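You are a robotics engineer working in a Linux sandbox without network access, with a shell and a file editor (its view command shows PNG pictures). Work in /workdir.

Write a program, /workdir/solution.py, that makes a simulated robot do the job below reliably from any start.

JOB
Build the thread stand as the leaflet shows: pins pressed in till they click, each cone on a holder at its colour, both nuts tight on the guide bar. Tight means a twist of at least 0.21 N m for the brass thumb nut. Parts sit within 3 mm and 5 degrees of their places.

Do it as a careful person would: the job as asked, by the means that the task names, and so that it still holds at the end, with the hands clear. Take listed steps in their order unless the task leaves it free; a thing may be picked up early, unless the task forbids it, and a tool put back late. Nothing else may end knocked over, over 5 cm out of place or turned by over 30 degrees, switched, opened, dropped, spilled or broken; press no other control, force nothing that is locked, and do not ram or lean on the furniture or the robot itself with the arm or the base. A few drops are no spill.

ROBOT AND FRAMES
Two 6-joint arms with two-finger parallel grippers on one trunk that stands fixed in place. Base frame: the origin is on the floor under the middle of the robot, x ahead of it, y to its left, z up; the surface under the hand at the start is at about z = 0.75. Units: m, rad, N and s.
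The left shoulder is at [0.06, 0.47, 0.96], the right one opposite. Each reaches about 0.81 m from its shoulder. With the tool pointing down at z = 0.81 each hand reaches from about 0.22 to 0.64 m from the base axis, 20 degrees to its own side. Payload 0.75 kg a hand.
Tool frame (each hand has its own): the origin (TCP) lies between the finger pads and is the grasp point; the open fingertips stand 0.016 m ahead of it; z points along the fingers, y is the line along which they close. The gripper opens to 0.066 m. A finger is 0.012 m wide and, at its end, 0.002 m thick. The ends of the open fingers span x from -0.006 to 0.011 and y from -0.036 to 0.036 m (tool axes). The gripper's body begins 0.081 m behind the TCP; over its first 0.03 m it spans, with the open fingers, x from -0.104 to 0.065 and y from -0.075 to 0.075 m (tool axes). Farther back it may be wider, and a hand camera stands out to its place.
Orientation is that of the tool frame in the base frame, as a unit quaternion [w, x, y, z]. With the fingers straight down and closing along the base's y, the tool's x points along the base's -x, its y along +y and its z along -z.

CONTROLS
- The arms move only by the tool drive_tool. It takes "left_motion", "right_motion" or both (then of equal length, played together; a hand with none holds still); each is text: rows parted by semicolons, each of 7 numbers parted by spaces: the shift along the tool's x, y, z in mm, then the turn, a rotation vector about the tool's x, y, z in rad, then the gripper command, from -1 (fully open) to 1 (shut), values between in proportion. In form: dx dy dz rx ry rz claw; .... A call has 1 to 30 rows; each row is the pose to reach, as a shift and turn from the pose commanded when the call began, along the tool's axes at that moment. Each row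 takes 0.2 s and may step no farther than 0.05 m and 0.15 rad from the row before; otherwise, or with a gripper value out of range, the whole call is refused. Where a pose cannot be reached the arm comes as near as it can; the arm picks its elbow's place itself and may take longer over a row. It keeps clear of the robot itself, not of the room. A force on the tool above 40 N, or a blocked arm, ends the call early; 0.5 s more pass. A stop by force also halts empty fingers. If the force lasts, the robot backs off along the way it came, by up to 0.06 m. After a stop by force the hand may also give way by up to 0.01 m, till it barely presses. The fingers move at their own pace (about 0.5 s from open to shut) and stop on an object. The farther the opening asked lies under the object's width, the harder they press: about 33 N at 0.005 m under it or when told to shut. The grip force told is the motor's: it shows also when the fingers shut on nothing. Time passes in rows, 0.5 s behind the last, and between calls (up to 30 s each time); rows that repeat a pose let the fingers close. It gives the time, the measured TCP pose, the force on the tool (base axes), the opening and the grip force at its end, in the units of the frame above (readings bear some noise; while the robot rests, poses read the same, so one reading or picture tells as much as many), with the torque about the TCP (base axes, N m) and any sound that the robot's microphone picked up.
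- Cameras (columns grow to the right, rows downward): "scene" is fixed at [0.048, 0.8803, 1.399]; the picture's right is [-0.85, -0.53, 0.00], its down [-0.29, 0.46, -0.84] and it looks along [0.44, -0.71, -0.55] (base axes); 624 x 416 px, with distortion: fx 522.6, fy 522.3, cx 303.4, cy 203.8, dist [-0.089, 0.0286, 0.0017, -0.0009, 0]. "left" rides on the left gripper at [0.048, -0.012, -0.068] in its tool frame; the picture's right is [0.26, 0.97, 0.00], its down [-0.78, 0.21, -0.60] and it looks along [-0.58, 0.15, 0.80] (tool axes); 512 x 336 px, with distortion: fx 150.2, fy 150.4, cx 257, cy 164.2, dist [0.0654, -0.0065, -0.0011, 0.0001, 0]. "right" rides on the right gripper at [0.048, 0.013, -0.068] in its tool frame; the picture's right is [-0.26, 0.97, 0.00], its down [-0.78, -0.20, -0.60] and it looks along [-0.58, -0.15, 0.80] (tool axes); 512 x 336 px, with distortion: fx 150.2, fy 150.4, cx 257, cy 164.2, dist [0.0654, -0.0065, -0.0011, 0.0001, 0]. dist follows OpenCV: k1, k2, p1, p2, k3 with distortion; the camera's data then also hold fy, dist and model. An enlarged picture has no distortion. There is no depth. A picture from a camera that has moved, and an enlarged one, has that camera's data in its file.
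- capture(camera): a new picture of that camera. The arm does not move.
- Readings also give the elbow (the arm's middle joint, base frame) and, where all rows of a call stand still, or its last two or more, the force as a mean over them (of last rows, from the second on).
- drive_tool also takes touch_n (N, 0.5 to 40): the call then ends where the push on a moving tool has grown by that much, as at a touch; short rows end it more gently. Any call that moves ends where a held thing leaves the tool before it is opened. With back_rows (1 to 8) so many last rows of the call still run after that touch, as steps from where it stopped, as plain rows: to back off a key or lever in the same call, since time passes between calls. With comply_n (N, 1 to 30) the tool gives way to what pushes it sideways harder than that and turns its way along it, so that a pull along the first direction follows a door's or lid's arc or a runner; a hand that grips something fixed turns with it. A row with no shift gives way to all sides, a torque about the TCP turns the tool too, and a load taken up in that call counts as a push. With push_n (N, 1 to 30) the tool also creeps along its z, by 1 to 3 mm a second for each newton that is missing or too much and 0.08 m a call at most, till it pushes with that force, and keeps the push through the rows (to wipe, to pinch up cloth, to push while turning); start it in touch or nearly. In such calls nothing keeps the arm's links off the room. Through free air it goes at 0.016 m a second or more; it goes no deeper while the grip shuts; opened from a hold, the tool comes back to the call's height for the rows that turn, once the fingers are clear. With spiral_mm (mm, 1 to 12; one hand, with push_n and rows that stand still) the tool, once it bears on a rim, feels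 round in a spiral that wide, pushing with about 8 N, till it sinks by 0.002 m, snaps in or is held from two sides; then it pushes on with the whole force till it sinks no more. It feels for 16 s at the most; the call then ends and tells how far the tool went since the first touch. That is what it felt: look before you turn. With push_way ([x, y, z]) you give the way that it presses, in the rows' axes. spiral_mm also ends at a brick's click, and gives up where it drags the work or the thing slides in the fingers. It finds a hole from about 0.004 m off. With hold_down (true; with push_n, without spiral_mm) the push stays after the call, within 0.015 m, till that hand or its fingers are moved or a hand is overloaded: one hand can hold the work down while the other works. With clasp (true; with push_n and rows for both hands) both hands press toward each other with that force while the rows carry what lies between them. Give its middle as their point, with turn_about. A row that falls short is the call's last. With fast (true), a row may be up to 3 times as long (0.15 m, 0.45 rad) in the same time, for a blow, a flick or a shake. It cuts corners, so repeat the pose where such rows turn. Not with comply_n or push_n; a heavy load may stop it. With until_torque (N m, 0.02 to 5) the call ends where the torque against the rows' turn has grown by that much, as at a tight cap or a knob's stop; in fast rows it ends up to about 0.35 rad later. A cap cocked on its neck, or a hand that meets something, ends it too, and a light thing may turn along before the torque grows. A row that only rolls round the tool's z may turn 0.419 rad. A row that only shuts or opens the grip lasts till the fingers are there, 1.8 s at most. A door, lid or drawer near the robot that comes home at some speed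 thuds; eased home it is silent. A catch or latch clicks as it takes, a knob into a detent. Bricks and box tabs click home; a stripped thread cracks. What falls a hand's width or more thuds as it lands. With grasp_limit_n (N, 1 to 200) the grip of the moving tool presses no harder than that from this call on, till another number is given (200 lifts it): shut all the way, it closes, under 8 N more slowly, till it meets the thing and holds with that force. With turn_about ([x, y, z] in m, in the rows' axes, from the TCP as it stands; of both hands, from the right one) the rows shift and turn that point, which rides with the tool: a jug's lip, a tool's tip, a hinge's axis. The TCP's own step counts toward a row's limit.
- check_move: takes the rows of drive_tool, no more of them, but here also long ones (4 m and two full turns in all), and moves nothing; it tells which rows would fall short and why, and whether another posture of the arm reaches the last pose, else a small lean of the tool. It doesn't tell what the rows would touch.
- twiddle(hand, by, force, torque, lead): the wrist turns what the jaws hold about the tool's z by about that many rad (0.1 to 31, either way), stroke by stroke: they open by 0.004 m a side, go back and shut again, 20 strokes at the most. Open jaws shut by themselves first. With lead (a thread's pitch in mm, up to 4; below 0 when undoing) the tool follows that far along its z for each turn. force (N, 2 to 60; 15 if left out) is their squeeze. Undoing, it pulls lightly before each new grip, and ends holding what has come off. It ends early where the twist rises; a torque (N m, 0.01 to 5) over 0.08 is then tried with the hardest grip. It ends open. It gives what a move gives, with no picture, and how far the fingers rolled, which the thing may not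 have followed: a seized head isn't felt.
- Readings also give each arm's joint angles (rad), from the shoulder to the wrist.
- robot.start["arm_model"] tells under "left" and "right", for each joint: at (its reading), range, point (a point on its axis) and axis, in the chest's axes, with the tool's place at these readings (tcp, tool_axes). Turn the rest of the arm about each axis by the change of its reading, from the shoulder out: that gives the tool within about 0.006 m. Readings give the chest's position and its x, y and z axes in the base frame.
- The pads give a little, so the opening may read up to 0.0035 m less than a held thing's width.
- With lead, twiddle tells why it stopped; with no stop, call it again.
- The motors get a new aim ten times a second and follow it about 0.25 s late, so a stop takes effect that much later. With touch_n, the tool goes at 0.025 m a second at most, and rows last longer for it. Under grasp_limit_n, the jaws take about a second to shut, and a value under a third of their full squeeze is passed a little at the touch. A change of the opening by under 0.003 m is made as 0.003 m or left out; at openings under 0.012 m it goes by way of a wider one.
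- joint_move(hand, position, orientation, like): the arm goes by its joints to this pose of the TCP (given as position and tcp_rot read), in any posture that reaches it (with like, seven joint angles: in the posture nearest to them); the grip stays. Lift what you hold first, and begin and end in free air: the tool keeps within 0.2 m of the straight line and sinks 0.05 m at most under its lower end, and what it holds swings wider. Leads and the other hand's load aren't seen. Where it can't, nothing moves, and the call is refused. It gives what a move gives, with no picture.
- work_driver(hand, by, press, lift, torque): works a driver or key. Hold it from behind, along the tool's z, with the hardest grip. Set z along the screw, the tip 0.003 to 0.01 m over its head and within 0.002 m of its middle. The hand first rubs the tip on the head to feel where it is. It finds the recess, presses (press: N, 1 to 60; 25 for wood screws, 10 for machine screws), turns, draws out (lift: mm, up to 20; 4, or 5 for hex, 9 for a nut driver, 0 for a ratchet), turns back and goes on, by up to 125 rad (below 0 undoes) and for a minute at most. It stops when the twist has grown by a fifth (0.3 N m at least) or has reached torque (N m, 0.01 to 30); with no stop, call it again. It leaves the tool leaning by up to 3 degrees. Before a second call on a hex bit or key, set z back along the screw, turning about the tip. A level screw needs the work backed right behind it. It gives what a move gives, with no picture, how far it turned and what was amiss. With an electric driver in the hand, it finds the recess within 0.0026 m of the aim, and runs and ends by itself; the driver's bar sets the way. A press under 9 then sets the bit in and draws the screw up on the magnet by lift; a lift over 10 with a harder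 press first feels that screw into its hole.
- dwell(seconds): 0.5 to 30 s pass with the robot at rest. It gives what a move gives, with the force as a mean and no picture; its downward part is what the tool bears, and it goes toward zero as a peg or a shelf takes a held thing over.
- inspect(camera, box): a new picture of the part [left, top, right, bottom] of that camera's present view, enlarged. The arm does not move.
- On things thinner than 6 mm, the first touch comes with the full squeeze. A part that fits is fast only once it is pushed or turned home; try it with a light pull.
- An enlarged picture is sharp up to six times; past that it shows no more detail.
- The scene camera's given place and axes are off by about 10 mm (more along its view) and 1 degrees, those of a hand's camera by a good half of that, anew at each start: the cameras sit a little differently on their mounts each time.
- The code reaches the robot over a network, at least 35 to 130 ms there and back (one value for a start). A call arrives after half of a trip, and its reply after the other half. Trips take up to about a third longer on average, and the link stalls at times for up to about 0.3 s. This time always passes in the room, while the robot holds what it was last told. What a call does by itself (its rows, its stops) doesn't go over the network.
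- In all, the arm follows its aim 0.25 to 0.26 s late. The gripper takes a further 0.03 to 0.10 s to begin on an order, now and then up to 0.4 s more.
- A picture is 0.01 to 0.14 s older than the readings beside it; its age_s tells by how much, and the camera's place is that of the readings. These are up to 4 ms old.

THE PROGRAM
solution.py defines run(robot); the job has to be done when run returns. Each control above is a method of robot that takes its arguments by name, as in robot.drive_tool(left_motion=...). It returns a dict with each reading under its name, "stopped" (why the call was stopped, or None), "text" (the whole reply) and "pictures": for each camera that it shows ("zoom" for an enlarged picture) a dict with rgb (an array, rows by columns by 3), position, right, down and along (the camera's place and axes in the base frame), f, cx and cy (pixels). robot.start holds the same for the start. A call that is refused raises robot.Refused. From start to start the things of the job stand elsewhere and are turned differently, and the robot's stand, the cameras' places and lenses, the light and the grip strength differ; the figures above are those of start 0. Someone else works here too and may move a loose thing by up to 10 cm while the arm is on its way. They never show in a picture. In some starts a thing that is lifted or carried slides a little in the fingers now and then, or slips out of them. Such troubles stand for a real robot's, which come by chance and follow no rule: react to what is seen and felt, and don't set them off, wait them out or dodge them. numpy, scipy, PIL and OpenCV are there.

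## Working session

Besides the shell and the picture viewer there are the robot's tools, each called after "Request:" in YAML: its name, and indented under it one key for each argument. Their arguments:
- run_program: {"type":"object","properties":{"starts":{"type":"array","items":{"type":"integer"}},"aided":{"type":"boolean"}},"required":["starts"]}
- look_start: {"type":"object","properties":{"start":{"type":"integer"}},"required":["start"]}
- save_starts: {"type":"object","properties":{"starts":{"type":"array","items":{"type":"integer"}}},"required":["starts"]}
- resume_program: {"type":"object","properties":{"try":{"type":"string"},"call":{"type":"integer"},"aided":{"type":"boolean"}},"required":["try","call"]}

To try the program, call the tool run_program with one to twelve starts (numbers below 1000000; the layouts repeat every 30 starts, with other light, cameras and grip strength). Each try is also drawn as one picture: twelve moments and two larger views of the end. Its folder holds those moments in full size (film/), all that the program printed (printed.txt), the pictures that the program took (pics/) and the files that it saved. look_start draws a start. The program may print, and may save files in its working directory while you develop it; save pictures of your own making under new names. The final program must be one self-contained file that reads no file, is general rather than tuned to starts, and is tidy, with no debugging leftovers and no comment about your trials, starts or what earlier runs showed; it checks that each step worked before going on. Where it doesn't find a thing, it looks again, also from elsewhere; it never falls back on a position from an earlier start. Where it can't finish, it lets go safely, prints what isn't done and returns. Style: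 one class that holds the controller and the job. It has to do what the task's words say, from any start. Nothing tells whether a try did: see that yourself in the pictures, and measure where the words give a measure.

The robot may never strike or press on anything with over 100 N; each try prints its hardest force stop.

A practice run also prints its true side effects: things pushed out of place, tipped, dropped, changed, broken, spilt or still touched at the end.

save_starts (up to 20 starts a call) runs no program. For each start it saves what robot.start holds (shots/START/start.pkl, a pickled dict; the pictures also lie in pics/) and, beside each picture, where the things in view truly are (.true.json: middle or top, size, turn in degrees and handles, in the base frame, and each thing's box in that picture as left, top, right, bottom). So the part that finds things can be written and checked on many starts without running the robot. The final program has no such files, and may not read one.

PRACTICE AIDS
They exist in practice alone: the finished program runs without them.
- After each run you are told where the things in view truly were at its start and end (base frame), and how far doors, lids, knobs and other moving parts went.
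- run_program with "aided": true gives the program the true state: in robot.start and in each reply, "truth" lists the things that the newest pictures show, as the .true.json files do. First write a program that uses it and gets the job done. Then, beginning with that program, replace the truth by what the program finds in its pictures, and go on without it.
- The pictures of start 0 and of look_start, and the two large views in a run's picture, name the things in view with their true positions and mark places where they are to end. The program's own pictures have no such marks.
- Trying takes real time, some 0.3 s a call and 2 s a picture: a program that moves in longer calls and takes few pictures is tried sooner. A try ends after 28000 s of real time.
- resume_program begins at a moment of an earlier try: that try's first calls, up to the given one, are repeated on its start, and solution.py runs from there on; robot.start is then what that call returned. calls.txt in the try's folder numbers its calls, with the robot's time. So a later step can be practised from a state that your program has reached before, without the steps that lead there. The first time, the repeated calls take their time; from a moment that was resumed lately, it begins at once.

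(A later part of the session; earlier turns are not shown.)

```bash
cd /workdir && cat src/d0_survey.py; cat sumlog.sh; cat dev/t_run.py | head -120
```

```text
    # ---------------------------------------------------------------- finding the base, and calibrating on it

    def set_base(self, place):
        """Takes the base, with all that sits on it, to be at a place."""
        for part in self.parts:
            if part.seat is not None:
                part.pose = place @ inverse(self.base) @ part.pose
        self.base = place

    def sight_base(self, view, moved=False):
        """Looks for the base in a view, and fits the arms' errors to all the views that showed it."""
        yaws = np.radians(np.arange(0, 360, 6))
        if self.base is not None and not moved:
            yaws = heading(self.base) + np.radians(np.arange(-9, 10, 3))
        score, guess = match_flat([view], BASE_PATCHES, TABLE + PLATE[2], yaws)
        balls = self.balls(["base"])
        fit = fit_base(view, guess, guess, (0.006, 0.006, 0.012, 0.05, 0.05, 0.05), (8, 6, 4, 3, 2, 2), balls)
        if score < 1.0 or fit.count < 80 or fit.share < 0.65:
            return False
        if self.base is None or moved or np.linalg.norm((guess - self.stations[-1])[:2, 3]) > 0.06:
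            self.stations.append(guess)
        self.sightings.append((view, fit, len(self.stations) - 1))
        plate = apply(fit.pose, box_edge((0, 0.005, PLATE[2]), (0.1, 0.035), (9, 3))[:, :3])
        plate = plate[unhidden(view, plate, balls)]
        if len(plate) > 18:
            view.arm.white = np.percentile(sample(view.rgb, project(view, plate)), 70, axis=0)
        self.calibrate()
        return True

    def calibrate(self):
        """Fits the joints' offsets, the cameras' mounts and the places where the base has stood."""
        arms = list(self.arms.values())
        spread = np.tile([0.02, 0.02, 0.02, 0.05, 0.05, 0.05, 0.005, 0.005, 0.005, 0.008, 0.008, 0.008], 2)

        def misses(x):
            errors, stations = dict(zip(HANDS, x[:24].reshape(2, 2, 6))), x[24:].reshape(-1, 3)
            found = [x[:24] / spread]
            for view, fit, station in self.sightings:
                camera = self.camera(view.arm, view.angles, *errors[view.arm.hand])
                pixels = project(view, apply(flat_pose(*stations[station]), fit.points), camera)
                found.append(0.3 * ((pixels - fit.pixels) * fit.normals).sum(1))
            return np.concatenate(found)

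        start = [np.r_[arm.offsets, arm.mount] for arm in arms] + [[*at[:2, 3], heading(at)] for at in self.stations]
        fit = least_squares(misses, np.concatenate(start), x_scale=0.001, loss="soft_l1", f_scale=2, max_nfev=12)
        for arm, errors in zip(arms, fit.x[:24].reshape(2, 2, 6)):
            arm.offsets, arm.mount = errors
        self.stations = [flat_pose(*row) for row in fit.x[24:].reshape(-1, 3)]
        self.set_base(self.stations[-1])

    def look_from(self, arm, spot, turn, pitch, z):
        """Brings a camera to where it shows a spot of the table clear of the fingers, from the height z."""
        spot = np.array([*spot[:2], TABLE])
        towards = spot - arm.points[1]
        rot = hand_rotation(np.arctan2(towards[1], towards[0]) + turn * arm.side, pitch)
        sight, eye = rot @ [-0.15, 0, 1], rot @ arm.nominal_mount[:3, 3]
        tool = pose(rot, spot + sight * (z + eye[2] - spot[2]) / sight[2] - eye)
        wrist = apply(tool, (0, 0, -HAND_LENGTH)) - arm.points[1]
        reach, limit = np.linalg.norm(wrist[:2]), np.sqrt(0.56 ** 2 - wrist[2] ** 2)
        tool = shifted(tool, unit(wrist * [1, 1, 0]) * (np.clip(reach, 0.2, limit) - reach))
        tool = shifted(tool, (max(0.26 - tool[0, 3], 0), 0, 0))
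        while self.clearance(arm, tool[None], OPEN, self.balls())[0] < 0.025 and tool[2, 3] < 1.15:
            tool = self.raised(arm, tool, tool[2, 3] + 0.02)
        with suppress(Setback):
            self.travel(arm, tool)

    def look_at(self, arm, *outlook):
        self.look_from(arm, *outlook)
        return self.view(arm)

    def renewed(self, views):
        """The views with their poses and colours as now calibrated."""
        return [self.view_of(view.arm, view.picture, view.angles, view.gap) for view in views]

    def look_round(self):
        """Looks over the table with each camera from several sides, and calibrates on the base."""
        views, self.fixtures = [], [slab(pose(), (0, -800), (900, 800, 965))]
        outlooks = ((0.6, 0.3, 1.06), (-0.7, 0.5, 1.01), (-0.2, 0.1, 1.01), (1.3, 0.25, 1.01), (0.2, 0.65, 1.03),
                    (-1.2, 0.2, 1.03), (0.9, 0.55, 1.06), (0.0, 0.35, 1.1))
        for arm in self.arms.values():
            self.park(arm)
        for arm in self.arms.values():
            views.append(self.view(arm))
            seen = 0
            for outlook in outlooks:
                if seen < 5:
                    views.append(self.look_at(arm, (0.45, 0) if self.base is None else self.base[:2, 3], *outlook))
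                    seen += self.sight_base(views[-1])
            if seen < 3:
                raise Unfinished(f"the {arm.hand} camera does not show the base")
            for x, y, turn in ((0.33, 0.3, 1.9), (0.5, 0.36, 0.4), (0.32, 0.3, -0.8))[arm.hand == "right":]:
                views.append(self.look_at(arm, (x, y * arm.side), turn, 0.1, 1.04))
        self.fixtures = []
        return self.renewed(views)

    # ---------------------------------------------------------------- finding everything else

    def survey(self):
        """Finds the base, the bare table, the leaflet and all the parts."""
        views = self.look_round()
        cells = level_grid(TABLE)
        cloth = colour_at(views, "cloth", cells)
        self.free = (np.nan_to_num(cloth) > 0.7).sum(0) >= np.maximum(2, 0.35 * np.isfinite(cloth).sum(0))
        self.free = ndimage.binary_opening(self.free, iterations=2)
        from_base = box_distance(apply(inverse(self.base), cells), -PLATE, PLATE)
        self.free |= ndimage.binary_closing(self.free | (from_base < 0.004), iterations=4) & (from_base < 0.04)
        hull = cv2.convexHull(np.argwhere(self.free)[:, ::-1].astype(np.int32))
        self.zone = cv2.fillConvexPoly(np.zeros(self.free.shape, np.uint8), hull, 1) > 0

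        score, leaflet = match_flat(views, LEAFLET_PATCHES, TABLE, np.radians(np.arange(-30, 31, 2)))
        if score > 1.2:
            self.fixtures.append(slab(leaflet @ pose(rotation([0, np.pi / 6, 0])), (0, -215), (60, 215, 300)))
            behind = apply(inverse(leaflet), cells)
            self.zone &= (behind[..., 0] < 0.02) | (np.abs(behind[..., 1]) > 0.22)

        board = self.find_board(views)
        self.fixtures += [slab(board, (-155, -23), (153, 137, 8)), slab(board, (-150, 92), (22, 121, 20)),
                          slab(board, (45, 91), (150, 121, 43))]
        for kind, spots in DELIVERED.items():
            for spot in spots:
                self.add_part(kind, "yellow" if kind == "nut" else "grey", board @ pose(place=np.array(spot) / 1000))

        zone = self.zone & (slab_distance(self.slabs(), level_grid(TABLE + 0.007)) > 0)
        by_cones = np.zeros_like(zone)
        for colour in THREADS:
            found = self.find(views, "cone", colour, zone)
            self.add_part("cone", colour, found[0] if found else None)
            for place in found:
                by_cones |= np.linalg.norm(GRID - place[:2, 3], axis=2) < 0.27
        found = self.find(views, "holder", "grey", zone & by_cones, len(HOLES))
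        for place in found + [None] * (len(HOLES) - len(found)):
            self.add_part("holder", "grey", place)
        self.find_lost()

        patches, _ = ndimage.label(ndimage.binary_opening(zone & ~self.free, iterations=12))
        clutter = (patches > 0) & ~np.isin(patches, map_at(patches, self.balls()[:, :2], 0))
        if clutter.any():
            self.from_clutter = 0.025 - depth_in(clutter)

    def find_board(self, views):
        """Where the board with the pins lies. Looks from further sides while the views leave doubt."""
        outlooks = [(0.9, 0.3, 1.08), (-0.4, 0.3, 1.08), (0.3, 0.0, 1.1)]
        while True:
            yaw = heading(match_flat(views, BOARD_PATCHES, TABLE + 0.008, np.radians(np.arange(0, 360, 6)))[1])
            score, board = match_flat(views, BOARD_PATCHES, TABLE + 0.008, yaw + np.radians(np.arange(-4, 5)))
            if score > 0.8:
                return board
            if not outlooks:
                raise Unfinished("the board with the pins is not to be seen")
            views = [*views, self.look_at(self.arms["right"], (0.35, -0.32), *outlooks.pop())]

    def add_part(self, kind, colour, place):
        self.parts.append(SimpleNamespace(kind=kind, colour=colour, pose=place, seat=None, done=False, failed_holds=[],
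                                          blocked=False, last_pose=None, last_seen=np.array([0.45, 0.35, TABLE]),
                                          sought_in_vain=0))

    def find(self, views, kind, colour, zone, count=1):
        """The poses of up to count parts of a kind and colour that the views show in a zone."""
        shape, tried, fits = SHAPES[kind], [], []
        known = [middle_of(part.kind, part.pose) for part in self.parts if part.pose is not None]
        for score, place in search_part(views, kind, colour, zone, self.levels()):
            middle = middle_of(kind, place)
            sure = [middle_of(kind, other) for _, share, other in fits if share > 0.8]
            if len(tried) == 4 + 4 * count or len(sure) == count:
                break
            if any(np.linalg.norm(middle - other) < 0.03 and axis @ place[:3, 2] > 0.75 for other, axis in tried):
                continue
            if any(np.linalg.norm(middle - other) < 0.025 for other in known + sure):
                continue
            tried.append((middle, place[:3, 2]))
            near = [view for view in views if unhidden(view, apply(place, BALLS[kind][:, :3]), ()).all()]
            near = sorted(near, key=lambda view: np.linalg.norm(view.pose[:3, 3] - middle))[:3]
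            for tilt in (0.02, 0.12)[int(abs(place[2, 2]) < 0.9):]:
                fit = fit_shape(near, shape, place, pose(place=middle), (0.006, 0.006, 0.004, tilt, tilt, tilt))
                share = fit.share
                if 0.5 < share < 0.8:
                    slack = [0.0015] * 3 + [0.01] * 3
                    singly = [fit_shape([view], shape, fit.pose, pose(place=middle), slack) for view in near]
                    share = np.mean([single.share for single in singly])
                if share > (0.72 if kind == "holder" else 0.67 - 0.18 * score):
                    fits.append((share + 0.3 * score - 0.5 * tilt, share, settled(kind, fit.pose)))
                if share > 0.8:
                    break
        found = []
        for _, _, place in sorted(fits, key=lambda fit: -fit[0]):
            if all(np.linalg.norm(middle_of(kind, place) - other) > 0.025 for other in known):
                found.append(place)
                known.append(middle_of(kind, place))
        return found[:count]

    def find_rod(self, views, kind, zone):
        """The pose of a pin, mast or bar that the views show in a zone, or None."""
        balls, length, tried, fits = self.balls(), RODS[kind][0], [], []

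        def unclaimed(middle):
            apart = np.linalg.norm(balls[:, :3] - middle, axis=1) - balls[:, 3]
            return apart.min() > 0.003 and slab_distance(self.slabs(), middle) > -0.002

        for middle, axis in search_rod(views, kind, zone, self.levels()):
            fresh = all(np.linalg.norm(middle - at) > 0.15 * length or abs(axis @ way) < 0.97 for at, way in tried)
            if fresh and len(tried) < 10 and unclaimed(middle):
                tried.append((middle, axis))
                spread = (0.004, 0.004, 0.09 * length, 0.004 / length, 0.008 / length, 0.15 if axis[2] > 0.9 else 0.05)
                fits += [fit_shape(views, SHAPES[kind], place, pose(along_axis(axis), middle), spread, balls)
                         for place in rod_poses(kind, middle, axis)]
        fits = [fit for fit in fits if fit.share > 0.6 and unclaimed(middle_of(kind, fit.pose))]
        merits = [fit.share + min(end_contrast(views, kind, fit.pose), 0.2) for fit in fits]
        return settled(kind, fits[np.argmax(merits)].pose) if fits and max(merits) > 0.76 else None

    @staticmethod
    def lose(part, near=None):
        """Notes that a part has to be looked for, from where it was or near some other spot."""
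        part.last_pose, part.last_seen = part.pose, middle_of(part.kind, part.pose) if near is None else near
        part.pose, part.seat, part.done = None, None, False

    def find_in_place(self, views, part):
        """Looks whether a lost part is on a seat near to where it was last seen, or still in its rack."""
        kind, taken = KINDS[part.kind], [other.seat for other in self.parts if other.kind == part.kind]
        ways = [(pose(place=UP * rise), 0.02) for rise in np.arange(0.002, kind.depth, 0.012)]
        if part.kind == "pin":
            ways += [(pose(rotation(lean), UP * 0.009), 0.07) for lean in 0.11 * SPIRAL[2:18]]
        places = [(seat, self.seat_stop(part.kind, seat).pose @ way, tilt)
                  for seat in range(len(SEATS[part.kind])) if seat not in taken for way, tilt in ways]
        if part.kind in RODS:
            places.append((None, part.last_pose, 0.02))
        best = max(kind.sure, 0.58)
        for seat, place, tilt in places:
            if np.linalg.norm((middle_of(part.kind, place) - part.last_seen)[:2]) < 0.04:
                spread = (0.002, 0.002, 0.005, tilt, tilt, 0.02)
                fit = fit_shape(views, SHAPES[part.kind], place, place, spread, self.balls())
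                if fit.share > best:
                    best, part.pose, part.seat = fit.share + 0.04, fit.pose, seat
        part.done = part.seat is not None and part.kind not in ("pin", "nut") and self.is_home(part)

    def search_round(self, part, spot):
        """Looks for a lost part round a spot, from four sides."""
        arm, views = self.arms[HANDS[int(spot[1] < 0)]], []
        length = RODS[part.kind][0] if part.kind in RODS else SHAPES[part.kind].height
        rim = ring_edge((*spot, TABLE + 0.02), 0.115 + 0.3 * length, 12)[:, :3]
        self.grip(arm, OPEN)
        for turn, pitch in ((1.2, 0.3), (0.3, 0.55), (-0.3, 0.05), (-1.2, 0.3)):
            self.look_from(arm, spot, turn, pitch, 1.02)
            views.append(self.zoom(arm, rim))
        zone = self.zone & (np.linalg.norm(GRID - spot, axis=2) < 0.135) & (part.sought_in_vain < 3)
        if part.last_pose is not None and np.allclose(spot, part.last_seen[:2]):
            self.find_in_place(views, part)
        if part.pose is None and part.kind in RODS:
            part.pose = self.find_rod(views, part.kind, zone & ndimage.binary_erosion(self.zone, iterations=8))
        elif part.pose is None:
            part.pose = next(iter(self.find(views, part.kind, part.colour, zone)), None)

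    def find_lost(self):
        """Looks for each part whose place is not known, first round where it was, then ever farther off."""
        for part in self.parts:
            unseen, spot = self.zone & (GRID[..., 0] < 0.68), part.last_seen[:2]
            for _ in range(16):
                if part.pose is None and unseen.any():
                    self.search_round(part, spot)
                    unseen &= np.linalg.norm(GRID - spot, axis=2) > 0.12
                    gain = ndimage.uniform_filter(unseen.astype(float), 45)
                    gain *= np.exp(-np.linalg.norm(GRID - part.last_seen[:2], axis=2) / 0.2)
                    spot = GRID.reshape(-1, 2)[(gain * unseen).argmax()]
            if part.pose is None:
                raise Unfinished(f"a {part.kind} is not to be found")

    def review(self, view):
        """Makes sure that the loose holders and cones that a view should show are still there."""
        for part in self.parts:
            if part.kind not in ("holder", "cone") or part.seat is not None or part.pose is None or self.is_held(part):
                continue
            spine = apply(part.pose, UP * SHAPES[part.kind].height * np.linspace(0.15, 0.75, 5)[:, None])
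            near = np.linalg.norm(spine[2] - view.pose[:3, 3]) < 0.4
            shown = near and unhidden(view, spine, self.balls([part])).all()
            if shown and colour_at([view], "cloth", spine).mean() > 0.7:
                self.lose(part)
                raise Setback(f"a {part.kind} has been moved")
#!/bin/bash
grep -h '!!\|LEG\|SITS\|STATION\|BASE\|LOSE\|FIND\|RAKE\|TIGHT\|reply' runs/$1/log.txt | grep -v snap | sed 's/ ax \[-\?0.0 -\?0.0\]//g; s/\.[0-9]\([] ]\)/\1/g' | cut -c1-170

def _r(a,n=1): return '['+' '.join(f'{x:.{n}f}' for x in np.ravel(a))+']'
def _P(P): return 'None' if P is None else f'{_r(P[:3,3]*1000)} ax {_r(np.degrees(P[:2,2]))} yaw {np.degrees(heading(P)):.0f}'
_fit=fit_shape; _fitb=fit_base; S=None; LOG=None
def fit_shape(views,shape,guess,frame,spread,balls=(),**kw):
    f=_fit(views,shape,guess,frame,spread,balls,**kw); kind=[k for k in SHAPES if SHAPES[k] is shape or HELD_SHAPES[k] is shape][0]
    if views and sys._getframe(1).f_code.co_name not in ('find','find_rod'):
        n=S.keep(list(views),kind,fit=(kind,guess,frame,spread,np.array(balls,np.float32),f))
        S.log(f'      #{n} {kind}',_P(f.pose),f'sh {f.share:.2f} mv',_r((f.pose[:3,3]-guess[:3,3])*1000))
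    return f
def fit_base(view,guess,frame,spread,reaches,balls=()):
    f=_fitb(view,guess,frame,spread,reaches,balls); n=S.keep(view,'base',base=(guess,frame,spread,reaches,np.array(balls,np.float32),f))
    S.log(f'      #{n} base n {f.count} sh {f.share:.2f} mv',_r(to_twist(inverse(frame)@f.pose@inverse(guess)@frame)*[1000,1000,1000,57,57,57])); return f
def _wrap(name,before=None,after=None):
    old=getattr(ThreadStandBuilder,name); static=isinstance(ThreadStandBuilder.__dict__[name],staticmethod)
    def new(self,*a,**k):
        if before: before(self,*a,**k)
        r=old(*a,**k) if static else old(self,*a,**k)
        if after: after(self,r,*a,**k)
        return r
    setattr(ThreadStandBuilder,name,new)
def _say(s,*a): s.log(*a); print(f"{s.reading['time']:.0f} c{s.ncalls}",*a)
_wrap('move',after=lambda s,r,arm,*T,**k: s.state(arm,'    move',T[-1]))
_wrap('travel',after=lambda s,r,arm,T,*a,**k: s.state(arm,f'    travel {arm.hand} {_r(T[:3,3],3)} {_r(np.degrees(tool_angles(T)),0)}',T))
_wrap('grip',after=lambda s,r,arm,*T,**k: s.state(arm,'    grip'))
_wrap('peck',after=lambda s,r,arm,T,d: s.state(arm,f'   peck {r*1000:.1f}',T))
_wrap('advance',before=lambda s,k,i: (s.checkpoint(),s.log('ADVANCE',k,i)))
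_wrap('place_base',before=lambda s: (s.checkpoint(),[s.log(' part',p.kind,p.colour,_P(p.pose)) for p in s.parts],s.log('base',_P(s.base))),after=lambda s,r: s.log('BASE',_P(s.base)))
_wrap('best_station',after=lambda s,r: s.log('STATION',_P(r[0]),r[1] is not None and [_r(np.degrees(tool_angles(s.base@h)),0) for h in r[1]]))
_wrap('plan_leg',after=lambda s,r,p,g: s.log(' LEG',p.kind,_P(p.pose),r and f'cost {r.cost:.1f} {r.arm.hand} grasp {r.grasp[2,3]*1000:.0f} {_r(np.degrees(tool_angles(p.pose@r.grasp)),0)} to {r.seat} {_P(r.pose)}'))
_wrap('is_home',after=lambda s,r,p: s.log('  SITS',p.kind,r,_P(inverse(s.seat_stop(p.kind,p.seat).pose)@p.pose)))
_wrap('press',before=lambda s,arm,T,*a: setattr(s,'_pt',T),after=lambda s,r,arm,T,*a: (s.state(arm,f'  PRESS {s.clicked}',T),setattr(s,'_pt',None)))
_wrap('follow',after=lambda s,r,arm,path,pushes=None,**k: getattr(s,'_pt',None) is not None and s.state(arm,f'     press {pushes[-1]:.0f} lead {_r((path[-1]-s._pt)[:2,3]*1000)}',s._pt))
_wrap('see_foot',after=lambda s,r,arm,m: s.log('     foot',_r(1000*(apply(s.tool(arm),arm.in_hand[:3,3])-apply(s.base,m)))))
_wrap('find',after=lambda s,r,v,kind,col,*a: s.log('  FIND',kind,col,s.keep(v,'find') if len(v)==4 else '',[_P(p) for p in r]))
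_wrap('find_rod',after=lambda s,r,v,kind,z: s.log('  FIND',kind,s.keep(v,'rod',kind=kind,zone=z),_P(r)))
_wrap('dislodge',before=lambda s,p: s.log('  RAKE',p.kind,_P(p.pose)))
_wrap('calibrate',after=lambda s,r: s.log('   calib',_P(s.base)))
_wrap('call',after=lambda s,r,c,**k: (lambda e: e and s.log('   reply',c,e))([l for l in r['text'].split('\n') if not l.startswith(('left_','right_','chest','time')) and 'joints allow' not in l and not l.startswith('stops so far')]))
_wrap('twist',after=lambda s,r,arm: s.log('  TIGHT',r,f'{s.wound(arm):.2f}'))
_wrap('lose',before=lambda s,p,*a: s.log('  LOSE',p.kind,p.colour,p.seat,_P(p.pose)))
_wrap('stick_in',after=lambda s,r,arm,seat,f: s.log('  STUCK IN',s.clicked,_r(1000*(s.tool(arm)-s.holding(arm,s.base@seat))[2,3])))
_wrap('lower',after=lambda s,r,arm,seat: s.log('  LOWERED',arm.held.kind,_r(1000*(s.tool(arm)-s.holding(arm,s.base@seat))[:3,3])))
_wrap('feel_down',after=lambda s,r,arm,d: s.state(arm,'  FELT'))
def _init(self,*a):
    Exception.__init__(self,*a); _say(S,'!!',type(self).__name__,*a)
Unfinished.__init__=_init
class _Counter:
    def __init__(s,robot,start): s._r=robot; s.start=start; s.Refused=robot.Refused
    def __getattr__(s,name):
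        f=getattr(s._r,name)
        def g(**k):
            S.ncalls+=1
            try: return f(**k)
            except s.Refused as e: _say(S,'!! REFUSED',name,str(e)[:200]); raise
        return g
import sys
def run(robot):
    global S,LOG
    import time,traceback,pickle; t0=time.time(); np.set_printoptions(suppress=True,linewidth=200); LOG=open('log.txt','w')
    now=start=robot.start
    global RESUME
    if now['time']>0.5:
        import glob
        for f in sorted(glob.glob('/workdir/runs/*/cp/index')):
            for l in open(f):
                c,t,*p=map(float,l.split())
                if abs(t-now['time'])<0.3 and np.abs(np.r_[now['left_position'],now['right_position']]-p).max()<0.003: RESUME=(f.split('/')[3],int(c))
        print('resume',RESUME)
    if 'RESUME' in globals(): start=pickle.load(open(f'/workdir/runs/{RESUME[0]}/start.pkl','rb'))
    pickle.dump(start,open('start.pkl','wb'))
    S=s=ThreadStandBuilder(_Counter(robot,start)); s.ncalls=0
    if 'RESUME' in globals():
        s.__dict__.update(pickle.load(open(f'/workdir/runs/{RESUME[0]}/cp/{RESUME[1]}.pkl','rb'))); s.reading=now; s.clicked=False
        for p in s.parts:
            p.__dict__.setdefault('last_pose',None); p.__dict__.setdefault('sought_in_vain',0); p.last_seen=np.array([.45,.35,.75]) if p.last_seen is None else p.last_seen
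        if 'left_position' not in now: s.reading=start; s.call('dwell',seconds=0.5)
    try: main(s,s.arms['right'],s.arms['left'])
    except Exception as e: print(repr(e) if isinstance(e,(Unfinished,KeyError)) else traceback.format_exc()[-600:]); s.log(traceback.format_exc())
    s.checkpoint(); print('done',[int(sum(p.done for p in s.of(k))) for k in SEATS],'wall',int(time.time()-t0),'cpu',int(time.process_time()),'sim',s.reading['time'])
```

```bash
cd /workdir && ./sumlog.sh 073_start339 | grep -v 'SITS.*True\|LEG' | head -40; echo; grep -n '!!' runs/073_start339/log.txt | cut -c1-150
```

```text
77 c35   FIND cone red  ['[481 436 749] yaw 0']
77 c35   FIND cone yellow  ['[289 315 759] yaw 0']
77 c35   FIND cone green  ['[562 320 757] yaw 0']
77 c35   FIND cone blue  ['[303 414 752] yaw 0']
77 c35   FIND holder grey  ['[369 225 756] yaw 0', '[289 225 757] yaw 0', '[449 225 758] yaw 0', '[529 224 758] yaw 0']
77 c35 STATION [290 -30 750] yaw -90 ['[-68 10 0]', '[112 10 0]']
145 c65 STATION [293 -35 750] yaw -90 False
145 c65 BASE [293 -35 750] yaw -90
323 c214   LOSE holder grey None [528 224 758] yaw -0
323 c214 !! Setback a holder is not where it was
340 c225   FIND holder grey 67 ['[528 254 758] yaw 0']
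436 c304 !! Setback the fingers have missed a holder
441 c311   LOSE holder grey None [289 225 758] ax [-0 0] yaw -0
441 c311 !! Setback a holder is not where it was
461 c322   FIND holder grey 107 ['[290 197 757] yaw 0']
538 c384    reply drive_tool ['stopped in row 1 (left hand): the held thing left the tool; the commanded pose is now the measured one']
538 c384 !! Setback a move was cut short: stopped in row 1 (left hand): the held thing left the tool; the commanded pose is now the measured one
538 c384   LOSE cone green None [562 320 757] ax [0 -0] yaw 0
556 c395   FIND cone green 134 ['[569 307 775] ax [57 -5] yaw -6']
811 c612 !! Setback a mast does not go into its socket
893 c707 !! Setback a mast does not go into its socket
1057 c861   LOSE nut yellow None [316 -367 758] yaw -91
1057 c861 !! Setback a nut is not where it was
1075 c872   FIND nut yellow 303 ['[332 -415 755] yaw 0']
1212 c945    reply drive_tool ['stopped in row 13 (left hand): the torque grew by the amount asked; the commanded pose is now the measured one']
1227 c960   TIGHT -0.08 -2.34
1234 c968    reply drive_tool ['stopped in row 2 (left hand): the torque grew by the amount asked; the commanded pose is now the measured one']
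1246 c982   TIGHT 0.05 -2.35
1254 c990    reply drive_tool ['stopped in row 2 (left hand): the torque grew by the amount asked; the commanded pose is now the measured one']
1261 c998   TIGHT 0.36 -2.69
1393 c1078   TIGHT 0.01 -2.48
1403 c1084    reply drive_tool ['stopped in row 11 (right hand): the torque grew by the amount asked; the commanded pose is now the measured one']
1423 c1105   TIGHT 0.28 -2.11
1432 c1115   TIGHT 0.06 -2.44
1438 c1121    reply drive_tool ['stopped in row 2 (right hand): the torque grew by the amount asked; the commanded pose is now the measured one']
1446 c1131   TIGHT 0.35 -2.62

272:323 c214 !! Setback a holder is not where it was
376:436 c304 !! Setback the fingers have missed a holder
385:441 c311 !! Setback a holder is not where it was
464:538 c384 !! Setback a move was cut short: stopped in row 1 (left hand): the held thing left the tool; the commanded pose is now the measured one
687:811 c612 !! Setback a mast does not go into its socket
759:893 c707 !! Setback a mast does not go into its socket
887:1057 c861 !! Setback a nut is not where it was
```

```bash
cd /workdir && sed -n 600,800p runs/073_start339/log.txt | grep -v 'base n' | cut -c1-130 | sed -n 1,175p | awk 'NR<45 || NR>125'
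```

```text
709 c507   LOWERED cone [0.9 0.3 -0.4]
709 c508     move err [0.1 -0.1 0.0] [0.0 -0.0 0.0] F [-2 2 6] gap 0.0427
711 c509     grip [283.0 71.3 851.8] F [-0 0 2] gap 0.0637
712 c510     move err [0.4 -0.2 2.5] [-0.5 -0.3 0.0] F [0 -0 -4] gap 0.0637
712 c512       #184 cone [282.2 72.0 769.1] ax [-0.1 -0.1] yaw -60 sh 0.87 mv [1.2 -0.3 -0.8]
712 c512       #185 cone [282.2 72.0 769.1] ax [-0.1 -0.1] yaw -61 sh 0.88 mv [1.3 -0.3 -0.8]
712 c512   SITS cone True [0.3 1.2 -0.8] ax [0.1 -0.2] yaw 30
712 c512 ADVANCE mast 0
712 c512  LEG mast [367.7 -482.8 758.0] ax [0.0 0.0] yaw -91 cost 4.2 right grasp 124 [89 30 0] to 0 [341.1 99.0 765.8] ax [0.1 -0
717 c513     travel left [0.370 0.420 1.080] [-6 17 -0] err [-0.8 0.2 -0.8] [0.2 0.1 0.0] F [4 -1 2] gap 0.0637
721 c514     travel right [0.367 -0.524 1.000] [89 30 0] err [0.5 0.4 0.8] [0.1 -0.3 0.2] F [-4 2 -1] gap 0.0359
721 c516       #186 mast [373.6 -485.0 755.3] ax [0.4 -0.3] yaw -90 sh 0.79 mv [5.9 -2.2 -2.7]
724 c517     move err [-0.2 -0.2 -0.1] [0.5 -0.1 -0.2] F [0 -0 3] gap 0.0359
726 c518     grip [374.1 -485.4 878.7] F [-1 -0 3] gap 0.0132
728 c519     move err [-0.5 -0.3 0.3] [-0.2 0.2 0.0] F [1 1 -5] gap 0.0132
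728 c520       #187 mast [373.3 -487.4 810.1] ax [-0.1 0.8] yaw 90 sh 0.86 mv [1.1 -3.1 0.0]
734 c521     travel right [0.349 0.105 0.966] [89 31 1] err [-0.6 2.0 -1.4] [-0.2 0.1 0.1] F [-6 -10 -4] gap 0.0132
734 c524       #189 mast [346.7 107.6 840.4] ax [0.6 -0.6] yaw 90 sh 0.85 mv [-0.4 0.4 0.0]
734 c524      foot [5.6 8.6 34.6]
735 c525     move err [1.2 0.4 -1.4] [0.2 -0.1 -0.1] F [7 9 2] gap 0.0132
744 c533   FELT [349.3 108.1 930.4] F [5 6 10] gap 0.0132
745 c534     move err [-0.3 0.2 -1.7] [-0.2 0.1 -0.1] F [7 11 -2] gap 0.0132
745 c536       #191 mast [350.1 104.4 813.3] ax [-6.8 -5.7] yaw 90 sh 0.82 mv [-0.2 -3.9 -0.4]
745 c536      foot [10.2 4.8 7.4]
747 c537     move err [0.6 -0.9 -1.1] [-0.3 -0.0 -0.2] F [5 10 -2] gap 0.0132
748 c540       #193 mast [345.4 105.3 808.8] ax [-6.9 -7.0] yaw 90 sh 0.87 mv [-0.5 -0.0 -0.1]
748 c540      foot [5.8 5.8 3.0]
751 c543       #195 mast [339.8 103.1 807.4] ax [-7.8 -9.2] yaw 90 sh 0.75 mv [1.0 2.7 0.5]
751 c543      foot [0.4 3.3 1.6]
754 c544     move err [-0.4 0.4 -1.0] [0.2 0.0 0.1] F [-7 -12 -4] gap 0.0132
754 c546       #197 mast [345.5 103.8 841.0] ax [0.3 1.6] yaw 90 sh 0.81 mv [-0.2 -3.3 0.1]
754 c546      foot [6.1 4.0 35.2]
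755 c547     move err [-0.6 -0.2 0.2] [-0.0 0.0 -0.1] F [8 14 0] gap 0.0132
764 c556   FELT [346.2 111.1 930.0] F [5 7 12] gap 0.0132
765 c557     move err [-0.1 -1.1 0.5] [0.1 0.2 0.2] F [8 10 -1] gap 0.0132
765 c559       #199 mast [349.3 107.7 816.0] ax [-7.1 -7.1] yaw 90 sh 0.81 mv [0.8 -0.6 0.0]
765 c559      foot [9.9 7.9 10.2]
766 c560     move err [-0.2 -1.2 1.7] [0.3 -0.3 0.0] F [-4 -8 -1] gap 0.0132
768 c563       #201 mast [345.6 104.8 808.1] ax [-7.0 -6.8] yaw 90 sh 0.87 mv [-0.3 0.1 -0.0]
768 c563      foot [6.2 5.3 2.3]
771 c566       #203 mast [339.3 98.4 807.3] ax [-7.3 -7.3] yaw 90 sh 0.83 mv [0.6 -0.8 -0.0]
771 c566      foot [-0.3 -1.1 1.5]
773 c567     move err [0.3 -0.8 -0.0] [-0.0 -0.1 -0.3] F [-7 -11 -4] gap 0.0132
773 c569       #205 mast [346.4 102.1 842.0] ax [0.2 1.6] yaw 89 sh 0.90 mv [-0.6 -3.3 0.1]
895 c708     move err [1.3 -0.1 1.9] [0.1 -0.2 -0.2] F [-8 -10 -5] gap 0.0132
896 c709     travel right [0.346 0.106 0.965] [91 43 0] err [-0.1 0.1 -0.4] [-0.2 0.2 -0.1] F [-1 1 2] gap 0.0132
896 c712       #255 mast [346.0 109.2 841.5] ax [0.2 -1.3] yaw 90 sh 0.93 mv [0.5 3.1 0.0]
896 c712      foot [6.9 9.3 35.6]
897 c713     move err [-0.1 0.3 0.5] [0.3 -0.2 -0.2] F [-6 -8 -1] gap 0.0132
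906 c722   FELT [347.0 108.2 930.8] F [2 3 10] gap 0.0132
908 c723     move err [0.1 -0.3 -1.9] [0.0 0.1 0.3] F [6 8 -2] gap 0.0132
908 c725       #257 mast [347.7 105.2 813.0] ax [-6.6 -5.4] yaw 90 sh 0.97 mv [-0.9 -4.1 -0.6]
908 c725      foot [8.6 5.3 7.2]
909 c726     move err [-1.7 -0.1 -1.4] [-0.1 0.1 -0.0] F [6 9 -3] gap 0.0132
910 c729       #259 mast [345.7 105.6 810.0] ax [-7.1 -6.9] yaw 90 sh 0.95 mv [0.5 0.1 0.1]
910 c729      foot [6.6 5.7 4.2]
914 c732       #261 mast [338.0 98.9 806.9] ax [-7.4 -7.4] yaw 90 sh 0.90 mv [-0.1 0.2 0.0]
914 c732      foot [-1.1 -1.0 1.0]
916 c733     move err [0.6 -0.9 2.1] [0.2 0.0 -0.1] F [-5 -8 -2] gap 0.0132
916 c735       #263 mast [347.5 108.0 843.9] ax [-0.3 -1.0] yaw 89 sh 0.93 mv [1.0 2.0 0.0]
916 c735      foot [8.4 8.2 38.1]
917 c736     move err [0.2 -0.9 2.2] [0.0 0.0 0.1] F [-6 -9 -1] gap 0.0132
927 c746   FELT [346.9 107.3 930.7] F [2 3 8] gap 0.0132
928 c747     move err [-0.7 1.3 -2.0] [-0.3 -0.1 0.1] F [6 9 -3] gap 0.0132
928 c749       #265 mast [347.2 106.9 813.0] ax [-6.8 -5.4] yaw 90 sh 0.91 mv [-1.0 -3.1 -0.5]
928 c749      foot [8.1 7.0 7.1]
929 c750     move err [-1.2 0.3 -1.7] [-0.1 0.3 -0.0] F [6 9 -4] gap 0.0132
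931 c753       #267 mast [345.8 105.0 808.7] ax [-7.0 -6.6] yaw 90 sh 0.92 mv [0.2 0.4 0.1]
931 c753      foot [6.7 5.1 2.9]
934 c756       #269 mast [338.1 99.0 806.7] ax [-7.4 -7.6] yaw 90 sh 0.95 mv [-0.3 -0.2 -0.1]
934 c756      foot [-0.9 -0.8 0.9]
936 c757     move err [1.0 -0.1 1.7] [0.2 -0.0 0.0] F [-6 -8 -3] gap 0.0132
936 c759       #271 mast [348.5 109.2 843.6] ax [-0.3 -1.1] yaw 90 sh 0.89 mv [1.5 2.2 0.0]
936 c759      foot [9.4 9.3 37.7]
937 c760     move err [1.9 -0.2 3.7] [0.7 -0.2 -0.0] F [-2 -4 0] gap 0.0132
```

```bash
cd /workdir && sed -n 600,800p runs/073_start339/log.txt | grep -v 'base n' | cut -c1-130 | sed -n '72,82p;176,200p'; grep -n 'base n' runs/073_start339/log.txt | sed -n '/c72[0-9]/p;/c73[0-5]/p' | cut -c1-120
```

```text
814 c614     travel right [0.347 0.108 0.965] [89 36 2] err [-0.8 0.5 2.7] [0.3 -0.1 0.1] F [-3 -6 -1] gap 0.0132
814 c617       #222 mast [345.0 104.0 844.6] ax [0.3 1.0] yaw 90 sh 0.93 mv [-0.8 -3.2 0.1]
814 c617      foot [5.5 4.5 38.8]
816 c618     move err [-0.8 0.2 -2.3] [-0.3 0.1 0.1] F [8 12 -1] gap 0.0132
824 c626   FELT [346.4 111.3 929.2] F [4 5 9] gap 0.0132
825 c627     move err [0.2 -0.3 -0.4] [-0.1 -0.1 0.2] F [5 10 -1] gap 0.0132
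825 c629       #224 mast [349.8 109.7 815.3] ax [-7.1 -7.3] yaw 90 sh 0.86 mv [0.2 1.0 0.1]
825 c629      foot [10.3 10.2 9.4]
826 c630     move err [1.4 0.4 1.4] [0.0 -0.1 -0.1] F [-4 -7 -1] gap 0.0132
828 c633       #226 mast [346.1 105.8 808.3] ax [-6.9 -7.0] yaw 90 sh 0.86 mv [-0.0 0.5 0.1]
828 c633      foot [6.6 6.3 2.5]
770:908 c725       #258 base n 0 sh 0.00 mv [-0.0 -0.0 0.0 0.0 0.0 0.0]
774:910 c729       #260 base n 0 sh 0.00 mv [-0.0 -0.0 0.0 0.0 0.0 0.0]
777:914 c732       #262 base n 0 sh 0.00 mv [-0.0 -0.0 0.0 0.0 0.0 0.0]
781:916 c735       #264 base n 0 sh 0.00 mv [-0.0 -0.0 0.0 0.0 0.0 0.0]
```

```bash
cd /workdir && sed -n 600,860p runs/073_start339/log.txt | grep 'base n\|LOWERED\|SITS\|ADVANCE\|!!' | cut -c1-120 | awk '{ if ($6!=0 || NR<8) print }'; sed -n 800,830p runs/073_start339/log.txt | grep -v 'base n' | cut -c1-120; cat dev/vf.py dev/vb.py
```

```text
709 c507   LOWERED cone [0.9 0.3 -0.4]
712 c511       #183 base n 166 sh 0.98 mv [-0.1 -0.1 -0.1 0.0 0.1 -0.1]
712 c512   SITS cone True [0.3 1.2 -0.8] ax [0.1 -0.2] yaw 30
712 c512 ADVANCE mast 0
734 c522       #188 base n 0 sh 0.00 mv [-0.0 0.0 0.0 0.0 0.0 0.0]
734 c524       #190 base n 5 sh 1.00 mv [-1.3 0.2 0.0 0.0 -0.0 0.0]
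745 c536       #192 base n 8 sh 0.80 mv [-1.2 0.5 0.0 -0.0 -0.0 -0.0]
748 c540       #194 base n 8 sh 0.89 mv [-0.2 0.0 -0.0 0.0 0.0 -0.0]
751 c543       #196 base n 12 sh 0.67 mv [-0.3 0.2 0.0 -0.0 -0.0 -0.0]
765 c559       #200 base n 4 sh 1.00 mv [-0.0 -0.2 0.0 0.0 -0.0 0.0]
768 c563       #202 base n 6 sh 0.67 mv [0.0 -0.3 0.0 0.0 0.0 0.0]
771 c566       #204 base n 12 sh 0.75 mv [0.2 -0.0 0.0 -0.0 0.0 -0.0]
786 c585       #210 base n 4 sh 0.67 mv [-0.1 0.3 0.0 0.0 -0.0 0.0]
790 c588       #212 base n 8 sh 0.89 mv [-0.4 0.0 0.0 -0.0 0.0 -0.0]
809 c611       #220 base n 6 sh 1.00 mv [0.3 -0.0 0.0 -0.0 -0.0 -0.0]
811 c612 !! Setback a mast does not go into its socket
831 c636       #229 base n 7 sh 1.00 mv [-0.4 0.4 0.0 -0.0 0.0 -0.0]
893 c707 !! Setback a mast does not go into its socket
961 c784   LOWERED mast [0.4 0.9 -0.3]
965 c789   SITS mast True [-0.4 0.4 1.2] ax [-0.0 0.4] yaw 180
965 c789 ADVANCE mast 1
985 c799       #284 base n 74 sh 0.88 mv [4.1 -1.3 -0.2 -0.0 0.3 0.2]
985 c801       #286 base n 30 sh 0.77 mv [-0.5 0.5 -0.0 0.0 -0.0 0.0]
997 c814       #288 base n 26 sh 0.87 mv [-0.2 0.1 0.0 -0.0 -0.0 -0.0]
999 c818       #290 base n 27 sh 0.90 mv [-0.1 -0.1 -0.0 -0.0 0.0 -0.0]
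1002 c821       #292 base n 18 sh 0.58 mv [0.2 -0.7 0.0 0.0 0.0 0.0]
1008 c824   LOWERED mast [0.3 1.4 -0.2]
1012 c828       #293 base n 105 sh 0.74 mv [0.6 -0.5 0.6 -0.0 0.3 -0.2]
1012 c829   SITS mast True [-1.9 -0.2 -1.6] ax [0.0 -0.1] yaw 180
1012 c829 ADVANCE bar 0
937 c760     move err [1.9 -0.2 3.7] [0.7 -0.2 -0.0] F [-2 -4 0] gap 0.0132
948 c771   FELT [348.9 106.6 930.9] F [-0 0 8] gap 0.0132
950 c772     move err [0.1 -0.4 -2.4] [-0.5 -0.1 0.0] F [6 9 -4] gap 0.0132
950 c774       #273 mast [347.5 104.6 812.5] ax [-6.6 -5.2] yaw 90 sh 0.92 mv [-1.5 -3.4 -0.6]
950 c774      foot [8.4 4.7 6.7]
951 c775     move err [-0.9 -0.4 -1.4] [-0.3 -0.0 -0.0] F [6 8 -3] gap 0.0132
952 c778       #275 mast [345.7 105.2 808.7] ax [-6.9 -6.5] yaw 90 sh 0.95 mv [0.2 -0.2 -0.0]
952 c778      foot [6.6 5.3 2.9]
956 c781       #277 mast [338.6 99.9 806.1] ax [-7.5 -7.4] yaw 90 sh 0.94 mv [0.0 0.4 0.1]
956 c781      foot [-0.5 0.1 0.2]
960 c783     move err [0.7 0.4 1.4] [0.2 0.3 -0.6] F [-1 1 1] gap 0.0132
961 c784     move err [0.4 0.9 2.7] [0.4 0.3 -0.5] F [2 1 7] gap 0.0132
961 c784   LOWERED mast [0.4 0.9 -0.3]
962 c785     move err [0.1 0.0 -0.0] [-0.0 0.0 -0.0] F [-2 -4 4] gap 0.0132
963 c786     grip [340.3 99.0 889.2] F [-2 -2 2] gap 0.0362
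965 c787     move err [-0.8 0.8 -0.0] [0.0 -0.2 0.4] F [6 7 -1] gap 0.0362
965 c789       #280 mast [339.4 100.3 767.0] ax [0.4 -0.0] yaw 89 sh 0.79 mv [0.4 0.4 1.2]
965 c789   SITS mast True [-0.4 0.4 1.2] ax [-0.0 0.4] yaw 180
965 c789 ADVANCE mast 1
965 c790  LEG mast [368.8 -418.8 758.0] ax [0.0 0.0] yaw -91 cost 3.1 right grasp 137 [-1 15 0] to 1 [337.4 -170.1 765.8
972 c791     travel right [0.352 -0.419 1.000] [-1 15 0] err [1.8 -0.5 0.6] [-0.1 -0.5 0.3] F [-0 0 3] gap 0.0362
972 c793       #281 mast [372.2 -422.6 756.2] ax [1.0 -0.2] yaw -91 sh 0.72 mv [3.4 -3.8 -1.8]
975 c794     move err [0.4 -0.2 0.8] [0.2 0.1 0.4] F [1 1 3] gap 0.0362
977 c795     grip [375.3 -424.2 893.5] F [-1 0 3] gap 0.0132
978 c796     move err [1.9 -0.2 0.3] [-0.4 0.1 -0.0] F [2 1 -5] gap 0.0132
978 c797       #282 mast [377.2 -423.8 811.0] ax [0.5 0.2] yaw -1 sh 0.66 mv [2.8 1.2 -0.1]
978 c797       #283 mast [377.2 -423.8 811.0] ax [0.5 0.2] yaw -1 sh 0.67 mv [2.8 1.2 -0.1]
from off import *
run,ids=sys.argv[1],sys.argv[2:]
ims=[]
for i in ids:
    d=load_kept(run,i); v=d['views'][-1]; kind,guess,frame,spread,balls,f=d['fit']
    k=400/v.rgb.shape[0]
    raw=cv2.resize(bgr(v),None,fx=k,fy=k,interpolation=cv2.INTER_AREA)
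    im=over(v,kind,guess,im=raw.copy(),scale=k,col=(0,0,255),balls=balls); im=over(v,kind,f.pose,im=im,scale=k,balls=balls)
    ims.append(np.hstack([raw,im])); print(v.rgb.shape,f.share)
w=max(i.shape[1] for i in ims)
cv2.imwrite('/workdir/v.png',np.vstack([np.pad(i,((0,0),(0,w-i.shape[1]),(0,0))) for i in ims]))
from off import *
run,ids=sys.argv[1],sys.argv[2:]
ims=[]
for i in ids:
    d=load_kept(run,i); v=d['views'][0]; guess,frame,spread,reaches,balls,f=d['base']
    f=fit_base(v,guess,frame,spread,reaches,balls)
    e=BASE_EDGES[unhidden(v,apply(f.pose,BASE_EDGES[:,:3]),balls)]
    im=draw(v,project(v,apply(f.pose,e[:,:3])),col=(0,0,255))
    im=draw(v,f.pixels,im=im,col=(0,255,0)); ims.append(im); print(f.count,f.tried,f.share)
cv2.imwrite('/workdir/v.png',np.vstack(ims))
```

```bash
cd /workdir/dev && python vb.py ../runs/073_start339 188 258
```

```text
Traceback (most recent call last):
  File "/workdir/dev/vb.py", line 9, in <module>
    im=draw(v,f.pixels,im=im,col=(0,255,0)); ims.append(im); print(f.count,f.tried,f.share)
              ^^^^^^^^
AttributeError: 'types.SimpleNamespace' object has no attribute 'pixels'
```

View /workdir/v.png

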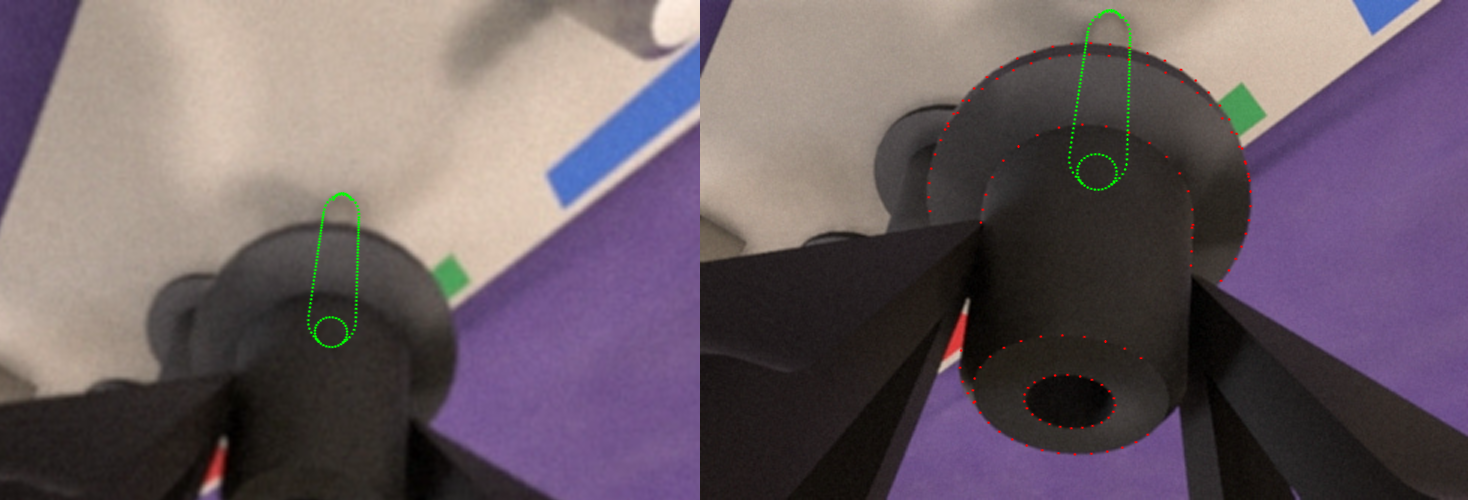

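```bash
cd /workdir/dev && sed -i 's/im=draw(v,f.pixels,im=im,col=(0,255,0)); /im=draw(v,f.pixels,im=im,col=(0,255,0)) if hasattr(f,"pixels") else im; im=cv2.resize(im,(768,504)); /; s/np.vstack(ims)/np.hstack(ims)/' vb.py && python vb.py ../runs/073_start339 188 196; grep -n 'def fit_base' -A32 ../src/a3_space.py ../src/a2_shapes.py ../src/a4_maps.py | cut -d- -f3- ; grep -n 'def unhidden' -A18 ../src/a*.py | cut -d- -f3-; grep -n '^BALLS' -A12 ../src/a*.py | cut -d- -f3-
```

```text
0 0 0.0
12 18 0.6666666666666666
../src/a2_shapes.py:129:def fit_base(view, guess, frame, spread, reaches, balls=()):
    """The pose of the base near guess that fits a view, and the edge points that were found."""
    light, spread, x = view.rgb.min(2), np.array(spread, float), np.zeros(6)

    def placed(x):
        return frame @ from_twist(x * spread) @ inverse(frame) @ guess

    for reach in reaches:
        edge = BASE_EDGES[unhidden(view, apply(placed(x), BASE_EDGES[:, :3]), balls)]
        if len(edge) < 4:
            return SimpleNamespace(pose=guess, count=0, tried=0, share=0.0)
        pixels, normals = edge_pixels(view, moved_edge(placed(x), edge))
        found, strength = find_steps(light, pixels, normals, reach)
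        miss, step = ((found - pixels) * normals).sum(1), np.zeros(6)
        slope = np.stack([((project(view, apply(placed(x + d), edge[:, :3])) - pixels) * normals).sum(1) / 0.01
                          for d in 0.01 * np.eye(6)], 1)
        for width in reach * np.geomspace(1, 0.25, 7):
            trust = (strength > 6) / (1 + ((miss - slope @ step) / width) ** 2) ** 2
            step = np.linalg.solve(slope.T @ (slope * trust[:, None]) + np.eye(6), slope.T @ (trust * miss) - x)
        x = x + step
    good = (strength > 6) & (np.abs(miss - slope @ step) < 0.5 * reach)
    return SimpleNamespace(pose=placed(x), count=good.sum(), tried=len(good), share=good.mean(),
                           points=edge[good, :3], pixels=found[good], normals=normals[good])


def fit_shape(views, shape, guess, frame, spread, balls=()):
    """The pose of a shape near guess that best explains the edges in the views.

    spread tells how far it may lie off, along and about the axes of frame. The result holds the
    pose and the share of the shape's edges that were found there.
    """
    random, spread = np.random.default_rng(0), np.array(spread, float)

../src/a2_shapes.py:108:def unhidden(view, points, balls):
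    """Which points a view shows, past the fingers and the balls."""
    eye, pixels = view.pose[:3, 3], project(view, points)
    if not hasattr(view, "fingers"):
        view.fingers = finger_mask(view)
    keep = in_picture(view, pixels) & (apply(inverse(view.pose), points)[:, 2] > 0.02)
    keep[keep] = view.fingers[tuple(pixels[keep, ::-1].astype(int).T)] == 0
    if len(balls):
        keep &= ~in_the_way(eye, points, balls)
    return keep


def usable_edges(view, shape, place, balls):
    """The edges of a shape that a view can show, with their weights."""
    edge, length = visible_edges(shape, place, view.pose[:3, 3])
    keep = unhidden(view, edge[:, :3], balls)
    edge, length = edge[keep], length[keep]
    ends = [project(view, edge[:, :3] + t * edge[:, 3:] * length[:, None]) for t in (0, 1)]
    return edge, np.minimum(np.linalg.norm(ends[1] - ends[0], axis=1) / 5, 1)
../src/a3_space.py:17:BALLS = {
    "pin": column(6.5, 6, 75),
    "holder": np.vstack([column(19, 19, 27), np.c_[ring_edge((0, 0, 0.004), 0.026, 16)[:, :3], np.full(16, 0.004)]]),
    "cone": np.vstack([column(27, 24, 90, 18), np.c_[ring_edge((0, 0, 0.008), 0.02, 10)[:, :3], np.full(10, 0.008)]]),
    "mast": np.vstack([column(9.5, 9, 180), column(4, 190, 203)]),
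    "bar": np.array([[x, y, 0.004, 0.007] for x in np.linspace(-0.144, 0.144, 25) for y in (-0.006, 0.006)]),
    "nut": np.array([[0, 0, 0.006, 0.012]]),
    "socket": column(18, 20, 42),
}


def gripper_boxes(gap):
    """Boxes (low corner, high corner) that enclose the gripper, in the tool's frame."""
```

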